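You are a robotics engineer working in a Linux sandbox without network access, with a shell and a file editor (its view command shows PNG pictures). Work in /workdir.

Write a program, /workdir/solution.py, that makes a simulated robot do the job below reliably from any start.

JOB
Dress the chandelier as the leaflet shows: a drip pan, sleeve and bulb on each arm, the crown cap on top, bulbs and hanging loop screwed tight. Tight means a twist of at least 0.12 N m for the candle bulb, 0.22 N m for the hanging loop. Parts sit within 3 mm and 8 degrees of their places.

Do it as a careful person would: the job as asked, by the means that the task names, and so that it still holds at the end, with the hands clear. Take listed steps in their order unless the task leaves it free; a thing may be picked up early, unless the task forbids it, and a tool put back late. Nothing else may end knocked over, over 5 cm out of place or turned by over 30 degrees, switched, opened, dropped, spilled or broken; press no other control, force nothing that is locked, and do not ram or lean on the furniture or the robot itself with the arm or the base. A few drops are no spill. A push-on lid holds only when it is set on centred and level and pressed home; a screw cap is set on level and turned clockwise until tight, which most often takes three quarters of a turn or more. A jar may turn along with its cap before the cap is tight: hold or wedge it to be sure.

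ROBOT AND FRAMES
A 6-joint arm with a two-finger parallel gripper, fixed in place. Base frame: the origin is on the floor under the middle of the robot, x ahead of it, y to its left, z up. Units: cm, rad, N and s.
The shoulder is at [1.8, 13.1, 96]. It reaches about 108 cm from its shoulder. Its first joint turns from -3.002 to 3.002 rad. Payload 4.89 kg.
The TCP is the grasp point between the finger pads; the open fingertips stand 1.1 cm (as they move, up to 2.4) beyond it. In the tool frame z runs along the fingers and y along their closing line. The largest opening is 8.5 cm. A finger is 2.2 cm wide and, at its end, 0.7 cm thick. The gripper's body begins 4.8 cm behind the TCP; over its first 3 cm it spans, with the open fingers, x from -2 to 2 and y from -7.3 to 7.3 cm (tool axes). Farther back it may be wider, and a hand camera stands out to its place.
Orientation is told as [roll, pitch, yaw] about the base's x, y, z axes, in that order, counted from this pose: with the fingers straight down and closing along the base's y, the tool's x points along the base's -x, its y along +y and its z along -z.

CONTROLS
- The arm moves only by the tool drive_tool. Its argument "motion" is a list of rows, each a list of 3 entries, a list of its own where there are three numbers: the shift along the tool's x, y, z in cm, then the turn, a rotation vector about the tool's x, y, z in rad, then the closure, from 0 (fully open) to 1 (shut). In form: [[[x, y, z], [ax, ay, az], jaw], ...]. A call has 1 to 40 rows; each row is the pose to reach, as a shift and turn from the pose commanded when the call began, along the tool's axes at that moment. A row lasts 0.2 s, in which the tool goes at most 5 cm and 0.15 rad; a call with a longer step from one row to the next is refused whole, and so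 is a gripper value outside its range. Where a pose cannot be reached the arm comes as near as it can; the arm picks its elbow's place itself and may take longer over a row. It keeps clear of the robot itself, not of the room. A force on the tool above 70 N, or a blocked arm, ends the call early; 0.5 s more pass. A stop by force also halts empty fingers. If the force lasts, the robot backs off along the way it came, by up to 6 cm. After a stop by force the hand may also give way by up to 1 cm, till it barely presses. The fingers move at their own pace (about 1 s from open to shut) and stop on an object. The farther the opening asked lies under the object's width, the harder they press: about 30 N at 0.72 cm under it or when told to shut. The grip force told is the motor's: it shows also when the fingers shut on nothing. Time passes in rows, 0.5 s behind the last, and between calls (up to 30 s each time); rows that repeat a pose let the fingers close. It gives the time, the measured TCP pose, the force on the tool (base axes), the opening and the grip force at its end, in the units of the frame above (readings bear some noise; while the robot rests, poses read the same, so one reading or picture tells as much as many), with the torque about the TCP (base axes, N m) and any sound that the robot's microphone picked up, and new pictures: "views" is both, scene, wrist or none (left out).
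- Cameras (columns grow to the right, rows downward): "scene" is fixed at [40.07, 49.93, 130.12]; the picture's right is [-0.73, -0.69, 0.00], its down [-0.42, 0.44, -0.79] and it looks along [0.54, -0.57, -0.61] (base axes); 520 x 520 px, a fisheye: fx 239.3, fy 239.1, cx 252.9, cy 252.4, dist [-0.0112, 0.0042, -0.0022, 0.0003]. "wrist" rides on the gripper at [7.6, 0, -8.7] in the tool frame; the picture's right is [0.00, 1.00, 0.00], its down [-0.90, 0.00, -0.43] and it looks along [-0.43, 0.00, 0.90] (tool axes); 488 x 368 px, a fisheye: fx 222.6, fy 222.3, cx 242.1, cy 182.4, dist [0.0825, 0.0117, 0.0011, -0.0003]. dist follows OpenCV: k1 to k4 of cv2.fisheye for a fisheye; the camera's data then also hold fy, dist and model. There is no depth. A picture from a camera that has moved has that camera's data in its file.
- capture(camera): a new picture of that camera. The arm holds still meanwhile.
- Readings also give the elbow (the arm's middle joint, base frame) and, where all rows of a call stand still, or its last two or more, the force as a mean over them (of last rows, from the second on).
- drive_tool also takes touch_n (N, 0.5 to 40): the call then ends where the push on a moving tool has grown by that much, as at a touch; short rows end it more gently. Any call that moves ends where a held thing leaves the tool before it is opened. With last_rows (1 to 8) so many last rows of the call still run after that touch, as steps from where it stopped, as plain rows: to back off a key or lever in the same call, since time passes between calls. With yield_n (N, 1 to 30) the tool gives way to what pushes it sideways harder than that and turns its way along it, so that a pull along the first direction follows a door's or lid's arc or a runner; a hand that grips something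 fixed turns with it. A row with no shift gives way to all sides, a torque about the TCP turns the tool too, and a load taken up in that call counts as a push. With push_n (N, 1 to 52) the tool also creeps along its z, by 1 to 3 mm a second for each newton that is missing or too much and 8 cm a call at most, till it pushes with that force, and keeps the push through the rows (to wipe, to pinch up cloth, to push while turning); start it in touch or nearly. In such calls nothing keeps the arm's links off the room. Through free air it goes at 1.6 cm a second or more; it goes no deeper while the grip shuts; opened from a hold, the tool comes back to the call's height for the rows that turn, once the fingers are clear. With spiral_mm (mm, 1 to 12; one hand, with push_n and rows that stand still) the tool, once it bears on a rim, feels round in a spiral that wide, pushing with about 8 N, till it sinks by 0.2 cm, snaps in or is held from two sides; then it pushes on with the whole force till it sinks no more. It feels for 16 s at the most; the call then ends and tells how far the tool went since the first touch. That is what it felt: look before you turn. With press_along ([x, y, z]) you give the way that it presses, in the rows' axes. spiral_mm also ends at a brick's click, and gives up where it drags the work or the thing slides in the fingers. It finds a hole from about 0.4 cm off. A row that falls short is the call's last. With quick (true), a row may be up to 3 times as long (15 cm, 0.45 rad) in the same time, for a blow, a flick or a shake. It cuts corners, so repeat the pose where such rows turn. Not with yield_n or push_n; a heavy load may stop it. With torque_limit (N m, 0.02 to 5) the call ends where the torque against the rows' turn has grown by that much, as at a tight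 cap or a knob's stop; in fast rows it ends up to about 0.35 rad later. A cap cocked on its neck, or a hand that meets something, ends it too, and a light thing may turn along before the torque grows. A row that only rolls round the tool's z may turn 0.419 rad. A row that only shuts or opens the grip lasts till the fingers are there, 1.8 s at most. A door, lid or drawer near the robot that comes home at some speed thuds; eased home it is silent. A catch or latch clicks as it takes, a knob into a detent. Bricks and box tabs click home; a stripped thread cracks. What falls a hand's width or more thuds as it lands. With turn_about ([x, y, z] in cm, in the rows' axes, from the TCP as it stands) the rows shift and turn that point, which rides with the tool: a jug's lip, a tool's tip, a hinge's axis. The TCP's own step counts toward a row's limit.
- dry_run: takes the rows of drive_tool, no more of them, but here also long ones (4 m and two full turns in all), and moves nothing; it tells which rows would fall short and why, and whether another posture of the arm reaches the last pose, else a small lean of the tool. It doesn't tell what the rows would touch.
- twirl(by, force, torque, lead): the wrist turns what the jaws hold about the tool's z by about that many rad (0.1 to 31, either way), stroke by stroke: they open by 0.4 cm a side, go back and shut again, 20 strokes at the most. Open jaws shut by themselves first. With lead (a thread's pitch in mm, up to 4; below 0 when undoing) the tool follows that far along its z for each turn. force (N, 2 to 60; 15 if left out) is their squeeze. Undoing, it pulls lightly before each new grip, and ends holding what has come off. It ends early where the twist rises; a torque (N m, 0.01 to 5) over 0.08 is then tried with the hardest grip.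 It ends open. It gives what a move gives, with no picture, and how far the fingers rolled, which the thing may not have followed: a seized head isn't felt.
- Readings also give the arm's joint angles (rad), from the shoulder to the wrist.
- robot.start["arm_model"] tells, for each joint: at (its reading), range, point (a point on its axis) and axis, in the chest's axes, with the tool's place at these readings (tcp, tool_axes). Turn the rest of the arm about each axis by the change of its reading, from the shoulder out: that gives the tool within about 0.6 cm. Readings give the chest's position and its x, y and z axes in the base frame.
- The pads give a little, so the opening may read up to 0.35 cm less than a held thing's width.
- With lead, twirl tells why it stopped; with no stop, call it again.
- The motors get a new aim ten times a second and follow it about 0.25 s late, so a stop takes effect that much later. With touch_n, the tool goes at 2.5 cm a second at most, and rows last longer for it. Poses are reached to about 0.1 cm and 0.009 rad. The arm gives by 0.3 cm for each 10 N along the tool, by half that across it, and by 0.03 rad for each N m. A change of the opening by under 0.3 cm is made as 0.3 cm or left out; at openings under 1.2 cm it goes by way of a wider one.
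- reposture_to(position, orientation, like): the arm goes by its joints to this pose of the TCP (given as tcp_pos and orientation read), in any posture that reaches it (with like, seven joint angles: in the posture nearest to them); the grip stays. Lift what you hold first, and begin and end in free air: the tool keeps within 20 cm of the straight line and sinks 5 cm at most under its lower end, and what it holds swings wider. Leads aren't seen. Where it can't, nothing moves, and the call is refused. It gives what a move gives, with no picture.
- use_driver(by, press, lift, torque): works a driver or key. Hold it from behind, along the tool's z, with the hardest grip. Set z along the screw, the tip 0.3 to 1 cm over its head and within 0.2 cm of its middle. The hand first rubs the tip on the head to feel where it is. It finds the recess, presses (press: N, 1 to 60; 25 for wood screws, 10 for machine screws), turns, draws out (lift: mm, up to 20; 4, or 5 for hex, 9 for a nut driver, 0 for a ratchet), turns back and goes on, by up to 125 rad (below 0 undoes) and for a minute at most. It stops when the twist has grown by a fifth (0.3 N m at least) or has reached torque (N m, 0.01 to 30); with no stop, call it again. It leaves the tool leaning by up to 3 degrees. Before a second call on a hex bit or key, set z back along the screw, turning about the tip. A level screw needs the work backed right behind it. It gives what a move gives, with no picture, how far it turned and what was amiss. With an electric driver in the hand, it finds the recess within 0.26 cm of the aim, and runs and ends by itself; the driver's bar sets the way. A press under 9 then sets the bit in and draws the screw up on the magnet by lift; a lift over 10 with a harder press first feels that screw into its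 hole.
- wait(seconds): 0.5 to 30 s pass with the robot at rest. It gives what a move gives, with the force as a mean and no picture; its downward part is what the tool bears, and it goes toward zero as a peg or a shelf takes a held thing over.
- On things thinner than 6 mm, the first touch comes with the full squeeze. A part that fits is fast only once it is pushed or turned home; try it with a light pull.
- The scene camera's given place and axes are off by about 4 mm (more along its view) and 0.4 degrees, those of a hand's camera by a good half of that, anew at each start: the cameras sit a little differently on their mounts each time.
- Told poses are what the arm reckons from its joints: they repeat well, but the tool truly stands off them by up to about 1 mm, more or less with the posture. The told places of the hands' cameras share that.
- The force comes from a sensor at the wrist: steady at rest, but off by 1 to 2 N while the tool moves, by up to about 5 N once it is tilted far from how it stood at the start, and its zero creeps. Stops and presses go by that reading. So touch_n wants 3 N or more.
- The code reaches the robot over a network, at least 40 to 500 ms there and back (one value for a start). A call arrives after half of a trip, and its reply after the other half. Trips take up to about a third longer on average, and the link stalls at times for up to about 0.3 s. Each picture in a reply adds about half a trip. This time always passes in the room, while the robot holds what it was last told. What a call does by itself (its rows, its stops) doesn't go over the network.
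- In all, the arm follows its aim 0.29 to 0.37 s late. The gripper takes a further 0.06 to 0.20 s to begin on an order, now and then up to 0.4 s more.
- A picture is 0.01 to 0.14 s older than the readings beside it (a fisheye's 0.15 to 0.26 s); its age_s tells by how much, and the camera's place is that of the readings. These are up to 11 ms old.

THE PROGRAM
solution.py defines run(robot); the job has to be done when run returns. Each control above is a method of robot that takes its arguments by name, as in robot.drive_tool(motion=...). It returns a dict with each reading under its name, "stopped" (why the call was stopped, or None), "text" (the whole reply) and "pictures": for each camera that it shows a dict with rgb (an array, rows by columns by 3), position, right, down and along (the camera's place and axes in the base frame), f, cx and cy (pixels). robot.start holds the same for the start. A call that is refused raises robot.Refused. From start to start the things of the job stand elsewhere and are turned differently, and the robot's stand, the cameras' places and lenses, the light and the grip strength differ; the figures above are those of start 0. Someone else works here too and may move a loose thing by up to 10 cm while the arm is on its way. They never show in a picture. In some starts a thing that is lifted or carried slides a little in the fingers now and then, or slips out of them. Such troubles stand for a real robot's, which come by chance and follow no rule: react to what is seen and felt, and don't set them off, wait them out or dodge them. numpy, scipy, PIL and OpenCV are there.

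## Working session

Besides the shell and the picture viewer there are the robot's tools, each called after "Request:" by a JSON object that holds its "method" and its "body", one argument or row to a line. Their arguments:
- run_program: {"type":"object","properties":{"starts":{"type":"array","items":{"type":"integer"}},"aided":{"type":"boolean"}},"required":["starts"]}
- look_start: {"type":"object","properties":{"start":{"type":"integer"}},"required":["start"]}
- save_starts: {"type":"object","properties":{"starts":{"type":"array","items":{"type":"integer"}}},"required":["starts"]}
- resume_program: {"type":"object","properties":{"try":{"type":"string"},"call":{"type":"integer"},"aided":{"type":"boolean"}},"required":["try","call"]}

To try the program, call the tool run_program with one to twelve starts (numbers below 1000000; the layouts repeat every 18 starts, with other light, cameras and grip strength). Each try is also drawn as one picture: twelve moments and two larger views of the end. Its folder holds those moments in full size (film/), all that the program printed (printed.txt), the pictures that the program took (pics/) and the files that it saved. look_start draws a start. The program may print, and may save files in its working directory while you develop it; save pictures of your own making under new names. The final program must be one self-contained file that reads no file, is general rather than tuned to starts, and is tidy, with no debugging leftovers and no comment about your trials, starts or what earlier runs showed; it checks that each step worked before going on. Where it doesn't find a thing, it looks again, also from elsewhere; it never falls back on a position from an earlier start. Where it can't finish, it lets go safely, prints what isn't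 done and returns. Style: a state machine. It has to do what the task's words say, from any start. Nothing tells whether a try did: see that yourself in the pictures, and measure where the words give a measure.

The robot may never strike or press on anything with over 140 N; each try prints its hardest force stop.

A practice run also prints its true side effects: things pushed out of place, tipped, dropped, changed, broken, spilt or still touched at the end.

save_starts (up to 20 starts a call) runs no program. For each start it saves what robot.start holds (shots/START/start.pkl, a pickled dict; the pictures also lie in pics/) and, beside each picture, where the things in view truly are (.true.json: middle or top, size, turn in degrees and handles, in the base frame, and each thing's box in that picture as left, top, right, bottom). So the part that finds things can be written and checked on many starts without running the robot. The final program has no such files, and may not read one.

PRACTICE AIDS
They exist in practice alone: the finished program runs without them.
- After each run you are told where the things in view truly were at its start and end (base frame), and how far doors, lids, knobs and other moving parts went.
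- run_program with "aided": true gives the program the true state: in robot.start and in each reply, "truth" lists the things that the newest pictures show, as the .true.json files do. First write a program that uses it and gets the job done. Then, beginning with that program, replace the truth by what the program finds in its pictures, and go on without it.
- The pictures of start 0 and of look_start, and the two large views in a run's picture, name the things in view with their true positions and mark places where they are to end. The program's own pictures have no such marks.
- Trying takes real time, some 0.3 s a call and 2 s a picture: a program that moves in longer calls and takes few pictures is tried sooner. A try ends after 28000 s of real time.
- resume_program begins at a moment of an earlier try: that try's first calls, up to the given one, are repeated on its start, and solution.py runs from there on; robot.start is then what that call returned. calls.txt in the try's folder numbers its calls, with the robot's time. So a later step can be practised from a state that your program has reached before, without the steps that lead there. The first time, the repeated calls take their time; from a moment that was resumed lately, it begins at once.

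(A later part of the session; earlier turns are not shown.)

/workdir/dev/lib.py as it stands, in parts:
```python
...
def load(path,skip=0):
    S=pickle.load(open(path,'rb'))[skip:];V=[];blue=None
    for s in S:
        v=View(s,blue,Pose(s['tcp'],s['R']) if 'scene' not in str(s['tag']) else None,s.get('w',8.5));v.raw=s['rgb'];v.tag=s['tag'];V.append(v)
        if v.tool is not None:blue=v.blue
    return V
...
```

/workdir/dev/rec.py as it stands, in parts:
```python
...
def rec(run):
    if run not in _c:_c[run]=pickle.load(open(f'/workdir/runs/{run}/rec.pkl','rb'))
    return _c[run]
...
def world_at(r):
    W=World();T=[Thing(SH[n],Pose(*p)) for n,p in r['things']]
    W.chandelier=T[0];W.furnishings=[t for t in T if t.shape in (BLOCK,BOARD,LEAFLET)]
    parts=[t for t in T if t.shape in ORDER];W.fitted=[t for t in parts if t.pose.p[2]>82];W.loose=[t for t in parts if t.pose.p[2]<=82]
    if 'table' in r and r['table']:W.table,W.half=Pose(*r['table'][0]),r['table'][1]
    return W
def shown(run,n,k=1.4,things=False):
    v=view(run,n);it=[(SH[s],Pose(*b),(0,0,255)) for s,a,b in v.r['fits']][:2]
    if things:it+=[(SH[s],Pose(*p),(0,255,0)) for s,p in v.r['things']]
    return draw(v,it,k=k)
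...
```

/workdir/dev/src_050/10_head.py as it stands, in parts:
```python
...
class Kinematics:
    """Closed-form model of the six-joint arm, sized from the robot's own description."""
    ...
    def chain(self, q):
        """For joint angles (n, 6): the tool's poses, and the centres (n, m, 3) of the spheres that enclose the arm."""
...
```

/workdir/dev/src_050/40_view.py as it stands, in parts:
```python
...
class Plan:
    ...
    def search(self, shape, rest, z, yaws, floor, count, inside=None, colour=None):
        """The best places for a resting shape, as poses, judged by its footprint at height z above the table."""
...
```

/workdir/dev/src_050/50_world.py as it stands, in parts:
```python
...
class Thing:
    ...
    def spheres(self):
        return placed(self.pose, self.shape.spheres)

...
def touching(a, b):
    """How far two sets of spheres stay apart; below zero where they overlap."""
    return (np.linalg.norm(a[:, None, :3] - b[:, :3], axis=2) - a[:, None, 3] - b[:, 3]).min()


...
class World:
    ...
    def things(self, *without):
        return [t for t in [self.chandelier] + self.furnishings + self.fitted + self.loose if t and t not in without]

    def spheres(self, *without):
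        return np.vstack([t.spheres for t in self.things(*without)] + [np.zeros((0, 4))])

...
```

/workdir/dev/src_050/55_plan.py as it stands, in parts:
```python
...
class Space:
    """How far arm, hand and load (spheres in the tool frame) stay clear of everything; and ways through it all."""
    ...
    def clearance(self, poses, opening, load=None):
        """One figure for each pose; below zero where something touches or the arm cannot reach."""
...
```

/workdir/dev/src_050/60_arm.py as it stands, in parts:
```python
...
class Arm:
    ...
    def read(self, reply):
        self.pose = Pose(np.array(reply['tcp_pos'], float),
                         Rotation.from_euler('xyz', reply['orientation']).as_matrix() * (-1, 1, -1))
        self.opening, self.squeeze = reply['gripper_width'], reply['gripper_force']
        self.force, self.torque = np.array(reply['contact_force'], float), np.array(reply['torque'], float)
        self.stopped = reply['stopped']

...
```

```bash
tail -c +14001 /tmp/inj.txt; cd /workdir; grep -n -B3 -A12 "forearm on\|was blocked" runs/051_start13/log.txt | cut -c1-190 | head -60
```

```text
2.49 -18.42  95.12] e [ 0.19 -0.02  0.43] [-2 -1  3] F [ 2.3 -2.   0.4] w 3.48 18.9 row 12: TOUCH
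   post pic87  match 0.78 seen 1.00 T[61.2, -18.9, 94.4] 21.0 0 d=[-0.11 -0.07 -0.06]
   INJECT -8.3 fix True pitch 50
   hand pic93  match 0.76 seen 0.51 T[61.6, -43.3, 98.2] -89.0 8 d=[-0.    0.03  0.23]
== insert call 385 clock 1373.4  fitted 11 
   #387 n16 touch_ [ 61.03 -47.73  95.87] e [0.02 0.01 0.99] [ 4 -2 -2] F [-0.1  0.9  1.5] w 3.41 19.0 row 10: TOUCH
   #388 n3 push_n spiral [ 60.97 -47.64  94.76] e [-0.06  0.11 -1.13] [ 14 -19  -1] F [0.3 0.7 2.1] w 3.41 17.9 row 3: it sank and bears again, or is 
   STRAY 0.09
   post pic94  match 0.81 seen 1.00 T[61.2, -46.9, 94.4] -90.0 0 d=[ 0.03 -0.01 -0.06]
#### ../runs/051_start6
   INJECT 6.7 fix True pitch 77
   hand pic64  match 0.74 seen 0.72 T[65.5, -40.1, 97.8] 113.0 7 d=[ 0.11 -0.13  0.08]
== insert call 252 clock 794.4  fitted 8 
   #254 n15 touch_ [ 64.23 -35.06  95.45] e [0.02 0.04 1.16] [2 5 2] F [3.  0.7 3.9] w 3.4 23.8 row 8: TOUCH
   #255 n3 push_n spiral [ 64.14 -34.49  94.88] e [-0.03  0.62 -0.55] [ 9 -9 -6] F [4.  0.8 3.9] w 3.44 25.0 row 3: it sank and bears again, or is hel
   STRAY -0.61
   hand pic65  match 0.77 seen 0.79 T[65.4, -40.3, 97.8] 117.0 4 d=[ 0.04 -0.1   0.1 ]
== insert call 258 clock 814.5  fitted 8 
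   #260 n15 touch_ [ 64.3  -34.86  95.  ] e [0.1  0.27 0.51] [4 0 8] F [ 2.5  6.7 -2.4] w 3.4 24.9 row 10: TOUCH
   post pic66  match 0.61 seen 1.00 T[64.7, -36.6, 94.4] 115.0 0 d=[ 0.13 -0.01 -0.  ]
   INJECT -8.3 fix True pitch 50
   hand pic69  match 0.58 seen 0.48 T[51.2, -47.1, 97.7] -112.0 9 d=[ 0.08 -0.05  0.1 ]
== insert call 281 clock 888.4  fitted 9 
   #283 n15 touch_ [ 50.43 -51.67  96.02] e [ 0.03 -0.03  1.16] [-2  5  1] F [-0.6 -0.7  1.5] w 3.4 23.4 row 9: TOUCH
   #284 n3 push_n spiral [ 50.54 -52.27  94.64] e [ 0.13 -0.66 -1.37] [-13   2   6] F [-0.8 -1.4  1.5] w 3.4 22.9 row 3: it sank and bears again, or i
   STRAY -0.60
   hand pic70  match 0.64 seen 0.52 T[51.2, -47.1, 97.8] -112.0 16 d=[ 0.06 -0.2   0.45]
== insert call 287 clock 914.0  fitted 9 
   post pic71  match 0.17 seen 1.00 T[64.7, -36.6, 94.4] 115.0 0 d=[14.1  14.02 -0.05]
   post pic74  match 0.20 seen 4.00 T[64.7, -36.6, 94.4] 115.0 0 d=[14.15 14.01  0.24]
   post pic76  match 0.17 seen 6.00 T[64.7, -36.6, 94.4] 115.0 0 d=[14.11 14.    0.29]
!! MISHAP check Mishap('the  does not sit on its post')
   INJECT -5.6 fix False pitch 50
   hand pic157  match 0.58 seen 0.54 T[51.9, -54.0, 97.7] -81.0 6 d=[0.11 0.   0.12]
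== insert call 521 clock 1684.5  fitted 10 
   #523 n15 touch_ [ 50.31 -49.77  95.66] e [ 0.09 -0.08  0.81] [-9 -7 -1] F [ 2.3 -1.9  3.3] w 3.4 23.5 row 11: TOUCH
   post pic158  match 0.83 seen 1.00 T[50.7, -50.6, 94.4] -80.0 0 d=[ 0.12 -0.06 -0.06]
#### ../runs/051_start7
   INJECT -7.7 fix True pitch 70
   hand pic67  match 0.58 seen 0.56 T[80.6, -46.5, 97.5] 129.0 8 d=[-0.08 -0.06  0.03]
== insert call 261 clock 736.7  fitted 8 
   #263 n15 touch_ [ 78.32 -42.49  95.79] e [-0.06  0.02  1.18] [-6 -2 -8] F [ 1.1 -2.2  1.7] w 3.4 17.9 row 9: TOUCH
   #264 n3 push_n spiral [ 78.52 -42.82  95.23] e [ 0.1  -0.35 -0.54] [-29  14  -8] F [ 0.9 -1.9  0.8] w 3.4 17.7 row 3: it sank and bears again, or i
   STRAY 0.34
   hand pic68  match 0.64 seen 0.55 T[80.5, -46.4, 98.0] 132.0 4 d=[-0.1   0.11  0.18]
== insert call 267 clock 753.8  fitted 8 
   #269 n15 touch_ [ 78.24 -42.55  95.2 ] e [-0.09 -0.08  0.64] [-4  0 -4] F [-0.5 -4.1  1.8] w 3.4 17.8 row 12: TOUCH
   post pic69  match 0.54 seen 1.00 T[78.7, -43.5, 94.4] 129.0 0 d=[-0.13 -0.04 -0.02]
   INJECT -6.0 fix False pitch 50
   hand pic72  match 0.63 seen 0.51 T[64.1, -32.9, 98.0] 91.0 6 d=[-0.11 -0.05  0.16]
== insert call 290 clock 831.1  fitted 9 
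   #292 n16 touch_ [ 65.13 -28.5   96.01] e [0.02 0.05 1.14] [2 1 1] F [ 0.7 -1.6  1.2] w 3.4 18.2 row 9: TOUCH
   #293 n3 push_n spiral [ 64.87 -28.71  95.22] e [-0.21 -0.15 -0.79] [-21  20  -3] F [ 0.8 -1.5  2.4] w 3.43 17.6 row 3: it sank and bears again, or 
   STRAY 0.20
   post pic73  match 0.69 seen 1.00 T[64.7, -29.5, 94.4] 93.0 0 d=[-0.14 -0.07 -0.04]
   INJECT -8.7 fix True pitch 70
   hand pic76  match 0.58 seen 0.57 T[50.2, -47.0, 97.8] -73.0 9 d=[-0.05  0.05  0.08]
== insert call 313 clock 912.8  fitted 10 
   #315 n15 touch_ [ 51.01 -42.42  95.8 ] e [-0.01  0.02  1.2 ] [-5 -7  0] F [ 1.6 -1.5  2.4] w 3.43 17.5 row 8: TOUCH
   #316 n3 push_n spiral [ 51.31 -42.69  95.65] e [ 0.33 -0.22 -0.16] [-3  0  6] F [ 1.1 -0.7  7.3] w 3.43 17.0 
   hand pic77  match 0.74 seen 0.63 T[50.2, -47.0, 97.6] -71.0 16 d=[-0.13  0.14  0.05]
   hand pic78  match 0.79 seen 0.62 T[51.8, -46.7, 97.8] -42.0 3 d=[-0.19  0.08  0.03]
== insert call 321 clock 946.4  fitted 10 
   #323 n15 touch_ [ 50.1  -42.11  95.48] e [-0.06  0.01  1.23] [-6  1  0] F [ 0.9 -2.3  2.6] w 3.43 17.1 row 7: TOUCH
   #324 n3 push_n spiral [ 50.25 -42.37  94.76] e [ 0.12 -0.24 -0.72] [-14 -17   4] F [ 1.5 -1.5  2.4] w 3.43 16.5 row 3: it sank and bears again, or 
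   STRAY 0.26
   #325 n15 touch_ [ 50.25 -42.37  94.78] e [-1.1   3.13 -3.32] [-16 -14   2] F [ 2.3 -1.8 -1.3] w 3.43 16.6 row 3: TOUCH
   post pic79  match 0.60 seen 1.00 T[50.7, -43.5, 94.4] -42.0 0 d=[-0.11 -0.05 -0.03]
   INJECT 6.0 fix True pitch 70
   hand pic82  match 0.74 seen 0.65 T[68.0, -58.7, 97.8] 34.0 6 d=[-0.06 -0.03  0.01]
== insert call 346 clock 1031.4  fitted 11 
   #348 n16 touch_ [ 63.53 -57.04  95.43] e [-0.06 -0.01  1.11] [-1 -1 -5] F [ 0.4 -2.   2.2] w 3.4 17.4 row 10: TOUCH
   #349 n3 push_n spiral [ 63.23 -56.98  94.82] e [-0.44  0.08 -0.59] [ 4 -4 -5] F [ 0.8 -2.2  2. ] w 3.4 18.4 row 3: it sank and bears again, or is h
   STRAY -0.36
   hand pic83  match 0.75 seen 0.66 T[68.2, -58.7, 97.9] 35.0 4 d=[-0.22 -0.01  0.04]
== insert call 352 clock 1048.3  fitted 11 
   #354 n15 touch_ [ 63.52 -57.11  94.84] e [-0.08 -0.08  0.42] [-1 -2  5] F [ 0.7 -1.9  1.9] w 3.4 18.6 row 15: TOUCH
   post pic84  match 0.42 seen 1.00 T[64.7, -57.5, 94.4] 36.0 0 d=[-0.11 -0.09 -0.01]
   post pic87  match 0.70 seen 4.00 T[64.7, -57.5, 94.4] 36.0 0 d=[-0.1  -0.06 -0.07]
#### ../runs/051_start9
   INJECT -6.4 fix True pitch 50
   hand pic56  match 0.77 seen 0.46 T[69.4, 43.9, 97.9] 76.0 7 d=[-0.07 -0.06  0.14]
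== insert call 220 clock 627.7  fitted 8 
   #222 n15 touch_ [67.9  48.14 95.98] e [-0.03  0.02  1.11] [ 0 -7 -5] F [ 0.5 -0.9 -0.2] w 3.4 17.3 row 10: TOUCH
   #223 n3 push_n spiral [67.89 47.72 95.33] e [-0.03 -0.4  -0.63] [-14  -2  -2] F [ 0.4 -1.   0.3] w 3.4 17.4 row 3: it sank and bears again, or is h
   STRAY 0.36
   #224 n15 touch_ [67.89 47.71 95.33] e [-1.11  2.86 -3.39] [-17   5 -15] F [-1.1 -1.2 -0.1] w 3.4 17.2 row 3: TOUCH
   post pic57  match 0.83 seen 1.00 T[68.1, 47.0, 94.4] 74.0 0 d=[-0.07 -0.17 -0.07]
   INJECT -5.1 fix True pitch 70
   hand pic60  match 0.62 seen 0.56 T[52.5, 36.2, 97.7] -60.0 5 d=[-0.02 -0.03 -0.06]
== insert call 241 clock 698.8  fitted 9 
   #243 n16 touch_ [54.6  32.13 95.56] e [-0.02  0.1   1.04] [3 0 1] F [-1.8 -1.9  1.9] w 3.44 17.9 row 9: TOUCH
   #244 n3 push_n spiral [54.63 32.04 95.21] e [-0.01  0.02 -0.34] [ 9  3 -5] F [-1.2 -1.   2. ] w 3.44 17.6 row 3: it sank and bears again, or is hel
   STRAY 0.01
   post pic61  match 0.61 seen 1.00 T[54.1, 33.0, 94.4] -59.0 0 d=[ 0.01 -0.08 -0.07]
   INJECT -6.9 fix False pitch 50
   hand pic64  match 0.67 seen 0.48 T[55.9, 58.1, 97.8] 130.0 7 d=[-0.06 -0.02  0.06]
== insert call 261 clock 758.9  fitted 10 
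   #263 n15 touch_ [53.71 61.98 96.06] e [0.   0.04 1.25] [ 2 -3 -2] F [ 0.1 -0.6  0.2] w 3.44 17.4 row 8: TOUCH
   #264 n3 push_n spiral [53.86 61.53 95.38] e [ 0.17 -0.36 -0.67] [-19   8   0] F [-0.2 -0.7 -0.4] w 2.95 0.1 row 3: the held thing left the tool; th
   post pic65  match 0.32 seen 1.00 T[68.1, 47.0, 94.4] 74.0 0 d=[ 13.9  -14.14  -0.03]
   post pic68  match 0.23 seen 4.00 T[68.1, 47.0, 94.4] 74.0 0 d=[ 13.91 -14.16   0.08]
   post pic69  match 0.22 seen 5.00 T[68.1, 47.0, 94.4] 74.0 0 d=[ 13.93 -14.14   0.02]
!! MISHAP check Mishap('the  does not sit on its post')
518-   LEANT ] the forearm leant on something, up to 67 N chest position: [-0.14, 0 [0.084, 1.159, 0.0, 0.717, 1.958, 1.691, 1.009]
519-   #482 n3 [92.97 17.96 78.11] e [-0.1   0.37  0.11] [-4  3  2] F [ 0.2 -1.   5.2] T [-0.15 -0.05  0.  ] w 1.09 21.3 
520-   LEANT ] the forearm leant on something, up to 63 N chest position: [0.0, 0.0 [0.08, 1.154, 0.0, 0.709, 1.939, 1.689, 1.011]
521:   #483 n13 touch_ [93.09 17.53 78.78] e [ 0.02 -0.06 -4.82] [ 0  7 -4] F [-0.1  0.3 -1.1] T [-0.04  0.03 -0.02] w 1.04 19.5 row 6: the arm was blocked (forearm on something o
522-   LEANT ] the forearm leant on something, up to 22 N chest position: [0.0, 0.0 [0.086, 1.155, 0.0, 0.721, 1.96, 1.691, 1.011]
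523-   #484 n4 touch_ [93.02 17.99 78.18] e [-0.05  0.4   0.18] [-1  2  0] F [-0.5  0.8 -0.7] T [-0.1  -0.04  0.  ] w 1.04 18.6 row 4: the force on the tool changed by as much as
524-   LEANT ] the forearm leant on something, up to 8 N chest position: [-0.01, 0. [0.086, 1.157, 0.0, 0.717, 1.958, 1.689, 1.011]
525-   #485 n3 [93.06 17.99 78.2 ] e [-0.02  0.41  0.07] [-1  1  3] F [-0.6  0.5 -0.7] T [-0.07 -0.06 -0.01] w 3.12 0.0 
526-   LEANT ] the forearm leant on something, up to 8 N chest position: [0.01, -0. [0.091, 1.098, 0.0, 0.709, 1.888, 1.691, 1.018]
527-   #486 n13 touch_ [92.55 18.47 83.1 ] e [-0.06  0.33  0.02] [-1  1  3] F [-0.5  0.4 -0.7] T [-0.04 -0.04 -0.02] w 3.12 0.0 
528:!! MISHAP grip Mishap('stopped in row 6: the arm was blocked (forearm on something outside); the commanded pose is now the measured one')
529-== recover call 486 clock 1516.7 candle bulb fitted 10 
530-== survey call 486 clock 1516.7 candle bulb fitted 10 
531-   #487 n28 [ 78.79  18.2  109.02] e [0.01 0.06 0.02] [ 1 -3 -1] F [ 0.   0.6 -0.2] T [-0.05  0.04  0.01] w 3.12 0.0 
532-   #488 n3 [ 78.79  18.2  109.01] e [0.01 0.06 0.01] [ 1 -3 -1] F [ 0.2  0.9 -0.6] T [-0.12  0.06  0.01] w 8.51 0.0 
533-   #490 n9 [ 72.26  35.18 109.06] e [ 0.03 -0.03  0.06] [-2  0  0] F [ 0.2  0.1 -0.6] T [-0.01  0.07 -0.01] w 8.51 0.0 
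534-   #492 n9 [ 61.77  50.18 109.08] e [ 0.02 -0.    0.08] [-1  1 -3] F [ 0.1  0.2 -0.4] T [-0.02  0.04  0.  ] w 8.51 0.0 
535-   #494 n9 [ 47.86  62.18 109.05] e [-0.09  0.    0.05] [ 1 -1  4] F [ 0.3  0.  -0.1] T [0.01 0.08 0.01] w 8.51 0.1 
536-   #496 n39 [ 56.09  31.61 110.34] e [-0.03 -0.08 -0.18] [ 6  2 -3] F [0.5 0.6 0.2] T [-0.1   0.11 -0.01] w 8.51 0.0 
537-   #497 n19 [ 53.22  19.03 108.84] e [-0.08 -0.07 -0.16] [1 6 0] F [ 0.5  1.  -0.2] T [-0.14  0.11  0.02] w 8.51 0.0 
538-   #499 n13 [ 57.     0.   109.02] e [-0.01 -0.    0.02] [ 1 -4 -4] F [ 0.6  1.1 -0.2] T [-0.14  0.13  0.02] w 8.51 0.1 
539-   #501 n13 [ 53.4  -19.12 108.97] e [ 0.1  -0.02 -0.03] [ 3 -1  5] F [ 0.8  0.7 -0.3] T [-0.1   0.14  0.02] w 8.51 0.0 
540-   #503 n38 [ 72.23 -35.17 108.95] e [-0.    0.04 -0.05] [-2  5  3] F [ 0.1  0.7 -0.9] T [-0.09  0.06  0.01] w 8.51 0.1 
```

```bash
cd /workdir/dev; cat > x7.py <<'E'
import re,glob,numpy as np
out={'candle bulb':[],'hanging loop':[]}
for f in sorted(glob.glob('../runs/0[2-5]*/log.txt')):
    if f[8:11]<'025':continue
    L=open(f).read().split('\n')
    for i,l in enumerate(L):
        name=next((n for n in out if l.startswith('== insert') and n in l),None)
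        if not name:continue
        blk=[]
        for m in L[i+1:i+14]:
            if m.startswith('== ') and not m.startswith('== check'):break
            blk.append(m)
        mv=[m for m in blk if m.strip().startswith('#')]
        if len(mv)<2:continue
        e=lambda m:float(re.search(r' e \[(.*?)\]',m).group(1).split()[2])
        if 'row' in mv[0]:continue
        d=e(mv[1])-.5;sp=len(mv)>2 and 'spiral' in mv[2]
        if sp:d+=e(mv[2])
        post=[m for m in blk if m.strip().startswith('post')]
        if not post:continue
        ok=not any('MISHAP' in m for m in blk)
        out[name].append((round(d,2),sp,'row' in mv[1],ok,f[8:-8]))
for n,r in out.items():
    d=np.array([a[0] for a in r if a[3]]);print(n,len(r),np.percentile(d,[0,1,5,50,95,100]).round(2))
    print('  lowest ok',sorted(a for a in r if a[3])[:8]);print('  failed',sorted(a for a in r if not a[3]))
E
python3 x7.py; sed -n 500,521p ../runs/051_start13/log.txt | cut -c1-200; grep -l LEANT ../runs/*/log.txt
```

```text
candle bulb 226 [-0.82 -0.7  -0.18  0.04  0.2   0.37]
  lowest ok [(-0.82, True, True, True, '051_start0'), (-0.82, True, True, True, '051_start17'), (-0.71, True, True, True, '051_start11'), (-0.67, True, True, True, '051_start0'), (-0.64, True, True, True, '051_start4'), (-0.56, True, True, True, '051_start16'), (-0.52, False, False, True, '051_start16'), (-0.45, False, False, True, '051_start13')]
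  failed []
hanging loop 44 [-0.18 -0.16 -0.13 -0.02  0.12  0.15]
  lowest ok [(-0.18, True, True, True, '040_start123'), (-0.13, True, True, True, '043_start122'), (-0.13, True, True, True, '049_start17'), (-0.12, True, True, True, '025_start25'), (-0.1, True, True, True, '030_start79'), (-0.1, True, True, True, '036_start112'), (-0.09, True, True, True, '030_start77'), (-0.09, True, True, True, '031_start85')]
  failed []
   #472 n28 [93.75 12.32 91.61] e [-0.03 -0.05 -0.05] [1 4 3] F [ 0.   0.7 -0.1] T [-0.08  0.    0.02] w 3.17 0.0 
   #473 n8 [93.34 18.71 89.98] e [-0.04 -0.06 -0.01] [-2  2  2] F [-0.3  0.1 -0.5] T [-0.01 -0.01  0.  ] w 3.17 0.1 
   #474 n7 [93.28 18.75 82.98] e [-0.1  -0.02 -0.01] [-2  2  4] F [ 0.2  1.  -0.1] T [-0.13  0.04  0.  ] w 3.17 0.1 
   near pic146 candle bulb match 0.71 seen 1.00 at [95.79 13.85 75.73] moved [-0.26 -0.91  0.  ] [-0.  -0.   7.9] T[95.8, 13.7, 75.7] 37.0 91 d=[ 0.01 -0.15 -0.03]
== choose call 475 clock 1476.7 candle bulb fitted 10 
   cpu 9
== approach call 475 clock 1476.7 candle bulb fitted 10 
   pick aside=True cost 8.2 h 0.3 w 1.3 pitch 98 open 3.1 at [95.78 13.87 75.73]
   #476 n13 [92.56 18.26 82.9 ] e [ 0.03  0.04 -0.04] [-1 -4 -2] F [-0.5  0.2 -0.2] T [-0.01 -0.03 -0.01] w 3.17 0.0 
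   near pic147 candle bulb match 0.71 seen 1.00 at [95.83 13.8  75.73] moved [ 0.02 -0.06  0.  ] [-0.  -0.   0.2] T[95.8, 13.7, 75.7] 37.0 91 d=[-0.03 -0.1  -0.03]
   #478 n39 touch_ [92.82 17.73 78.68] e [-0.01 -0.05 -0.05] [0 0 2] F [-0.2 -0.1 -0.2] T [ 0.02 -0.02  0.02] w 3.17 0.2 
   LEANT ] the forearm leant on something, up to 36 N chest position: [-0.09, 0 [0.084, 1.154, 0.0, 0.731, 1.969, 1.688, 1.016]
   #479 n7 touch_ [92.85 18.06 78.14] e [-0.16  0.46  0.14] [ 2 -3  3] F [-0.5  0.4 -0.3] T [-0.04 -0.06  0.01] w 3.17 0.0 
   cpu 3
== grip call 479 clock 1503.6 candle bulb fitted 10 
   near pic148 candle bulb match 0.73 seen 0.80 at [95.91 13.81 75.73] moved [ 0.06 -0.01  0.  ] [0.  0.  0.3] T[95.8, 13.7, 75.7] 37.0 91 d=[-0.11 -0.11 -0.03]
   LEANT ] the forearm leant on something, up to 61 N chest position: [-0.17, 0 [0.084, 1.157, 0.0, 0.723, 1.967, 1.686, 1.009]
   #481 n7 touch_ [93.   18.04 78.19] e [-0.07  0.45  0.19] [ 0 -3  1] F [-0.8  0.4 -0.6] T [-0.07 -0.11  0.02] w 3.17 0.0 
   LEANT ] the forearm leant on something, up to 67 N chest position: [-0.14, 0 [0.084, 1.159, 0.0, 0.717, 1.958, 1.691, 1.009]
   #482 n3 [92.97 17.96 78.11] e [-0.1   0.37  0.11] [-4  3  2] F [ 0.2 -1.   5.2] T [-0.15 -0.05  0.  ] w 1.09 21.3 
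   LEANT ] the forearm leant on something, up to 63 N chest position: [0.0, 0.0 [0.08, 1.154, 0.0, 0.709, 1.939, 1.689, 1.011]
   #483 n13 touch_ [93.09 17.53 78.78] e [ 0.02 -0.06 -4.82] [ 0  7 -4] F [-0.1  0.3 -1.1] T [-0.04  0.03 -0.02] w 1.04 19.5 row 6: the arm was blocked (forearm on something o
../runs/025_start24/log.txt
../runs/051_start13/log.txt
```

```bash
cd /workdir/dev; cat > x8.py <<'E'
from rec import *
run='051_start13';R=rec(run)
K=Kinematics(pickle.load(open('../shots/13/start.pkl','rb')))
n=max(i for i,r in enumerate(R,1) if r['call']<=482);r=R[n-1];W=world_at(r);print(n,r['state'],r['call'])
for t in W.things():print(t.shape.name,t.pose.p.round(1),end='; ')
for t in r['truth']:
    if 'bulb' in t['name']:print('\nT',t['name'],t['centre'],t['tilt'],end='')
print()
for q in ([0.084,1.159,0.717,1.958,1.691,1.009],[0.08,1.154,0.709,1.939,1.689,1.011],[0.086,1.157,0.717,1.958,1.689,1.011],[0.091,1.098,0.709,1.888,1.691,1.018]):
    P,c=K.chain(np.array([q]));arm=np.column_stack([c[0],Kinematics.RADII])
    g=[(round(float(touching(arm,t.spheres)),2),t.shape.name,t.pose.p.round(1).tolist(),int((np.linalg.norm(arm[:,None,:3]-t.spheres[:,:3],axis=2)-arm[:,None,3]-t.spheres[:,3]).min(1).argmin())) for t in W.things()]
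    print(P.p[0],sorted(g)[:2],Space(K,W).clearance(P,3.1))
print(c[0][8:21].round(1))
import os
cv2.imwrite('/tmp/a.png',np.hstack([shown(run,k,1.5,True) for k in (n-1,n)]))
E
python3 x8.py
```

```text
148 grip 480
chandelier [76.5  0.1 74. ]; bulb block [ 79.4 -24.6  74. ]; peg board [80.3 20.1 74. ]; leaflet [96.8 22.3 74. ]; drip pan [86.4 10.  82.8]; drip pan [66.6 10.  82.8]; drip pan [66.6 -9.8 82.8]; drip pan [86.4 -9.8 82.8]; candle sleeve [86.4 10.  83.1]; candle sleeve [66.6 -9.8 83.1]; candle sleeve [86.4 -9.8 83.1]; candle sleeve [66.6 10.  83.1]; candle bulb [66.6 10.  89.5]; candle bulb [66.6 -9.8 89.5]; hanging loop [69.8 32.4 75.7]; candle bulb [ 59.9 -14.9  75.7]; crown cap [ 79.8 -13.7  74. ]; candle bulb [93.  17.7 75.7]; 
T candle bulb [63.3, -11.4, 75.7] 90
T candle bulb [66.6, -9.9, 94.4] 0
T candle bulb [95.8, 13.7, 75.7] 91
T candle bulb [66.6, 9.9, 94.4] 0
[93.087 17.87  78.094] [(0.38, 'chandelier', [76.5, 0.1, 74.0], 18), (1.37, 'candle bulb', [66.6, 10.0, 89.5], 16)] [0.244]
[93.08  17.563 78.699] [(0.45, 'chandelier', [76.5, 0.1, 74.0], 18), (1.91, 'candle bulb', [66.6, 10.0, 89.5], 16)] [0.447]
[93.083 18.095 78.265] [(0.57, 'chandelier', [76.5, 0.1, 74.0], 18), (1.39, 'candle bulb', [66.6, 10.0, 89.5], 16)] [0.389]
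[92.552 18.442 83.031] [(3.61, 'chandelier', [76.5, 0.1, 74.0], 18), (4.43, 'candle bulb', [66.6, 10.0, 89.5], 16)] [2.]
[[ 43.6   4.  115.4]
 [ 46.9   4.3 114.6]
 [ 50.2   4.6 113.8]
 [ 53.5   4.9 113. ]
 [ 56.7   5.2 112.2]
 [ 60.    5.5 111.4]
 [ 63.3   5.8 110.6]
 [ 66.6   6.1 109.8]
 [ 69.8   6.4 109. ]
 [ 73.1   6.7 108.2]
 [ 76.4   7.  107.4]
 [ 79.7   7.3 106.6]
 [ 82.9   7.6 105.9]]
```

```bash
cd /workdir; md5sum solution.py dev/solution_050.py; ls dev; ls runs | tail -15; wc -l dev/src/*; diff -r dev/src dev/src_050
```

```text
aee7cab0a2d9d55299965d8babb85b65  solution.py
aee7cab0a2d9d55299965d8babb85b65  dev/solution_050.py
a1.py
base.py
build.sh
bundle.py
c1.py
cam.py
cross.pkl
drops.py
e1.py
e10.py
e11.py
e12.py
e13.py
e14.py
e15.py
e16.py
e17.py
e2.py
e3.py
e4.py
e5.py
e6.py
e7.py
e8.py
e9.py
e_survey.py
ed.py
f1.py
f2.py
f3.py
f4.py
f5.py
f6.py
f7.py
g1.py
g2.py
g3.py
g4.py
g5.py
g6.py
h1.py
h2.py
inhand.py
k1.py
k2.py
k3.py
k4.py
k5.py
kin.py
lib.py
lint.py
m.png
m2.png
mis.py
mock0.py
mont.py
n1.py
o1.txt
o2.txt
odd.py
p0.py
p1.py
p2.py
p3.py
p4.py
p5.py
p6.py
p7.py
par.sh
patch.py
patch2.py
patch3.py
patch4.py
patch5.py
patch6.py
patch7.py
patch8.py
pics.py
plist.py
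probe.py
q1.py
q10.py
q11.py
q12.py
q2.py
q3.py
q4.py
q5.py
q6.py
q7.py
q8.py
q9.py
r1.py
r2.py
r3.py
r4.py
r5.py
r6.py
r7.py
r8.py
rec.py
s1.py
s1.txt
s2.py
s2.txt
sc.py
sc2.py
sheet.py
sheet_scene0.png
sheet_scene1.png
sheet_wrist0.png
sheet_wrist1.png
shots.py
slips.py
solution_033.py
solution_035.py
solution_037.py
solution_042.py
solution_047.py
solution_050.py
src
src_021
src_025
src_027
src_028
src_029
src_031
src_033
src_035
src_037
src_042
src_043
src_047
src_050
st1.py
survey_prog.py
synth.py
t.py
t1.py
t2.py
t3.py
t4.py
t5.py
t6.py
t7.py
tidy1.py
tm.py
truth.py
u1.py
u2.py
u3.py
u4.py
u5.py
u6.py
u7.py
u8.py
v1.py
w.sh
w1.py
w1.txt
w2.py
w2.txt
w3.py
w4.py
w4.txt
w5.py
x1.py
x1.txt
x2.py
x2.txt
x3.py
x4.py
x5.py
x6.py
x7.py
x8.py
y1.txt
y2.txt
050_start160
050_start161
050_start162
050_start163
050_start164
051_start0
051_start1
051_start11
051_start13
051_start16
051_start17
051_start4
051_start6
051_start7
051_start9
   183 dev/src/10_head.py
    40 dev/src/20_hand.py
   155 dev/src/30_shapes.py
   226 dev/src/40_view.py
   264 dev/src/50_world.py
   436 dev/src/55_plan.py
    85 dev/src/60_arm.py
   476 dev/src/70_job.py
  1865 total
diff -r dev/src/70_job.py dev/src_050/70_job.py
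116,125d115
<     def has_swung(self):
<         """Whether the hand has strayed to find the post, as when the part has swung between the pads; notes how far."""
<         tool, ahead = self.arm.pose, unit(np.cross(self.arm.pose.R[:, 1], UP))
<         stray, part = (tool.p - self.delivery.release.p) @ ahead, tool * self.held
<         if abs(stray) < .25:
<             return False
<         centre = (part * self.pick.grip.frame).p
<         self.held = tool.inverse() * part.turned(shortest_turn(UP, unit(centre - part.p + stray * ahead)), centre)
<         return True
< 
354d343
<         leaning = confined and thing.shape is BULB and self.has_swung()
356c345
<         if (leaning or excess() > .3 * confined) and arm.creep(way_back, .5, 12):
---
>         if excess() > .3 * confined and arm.creep(way_back, .5, 12):
```

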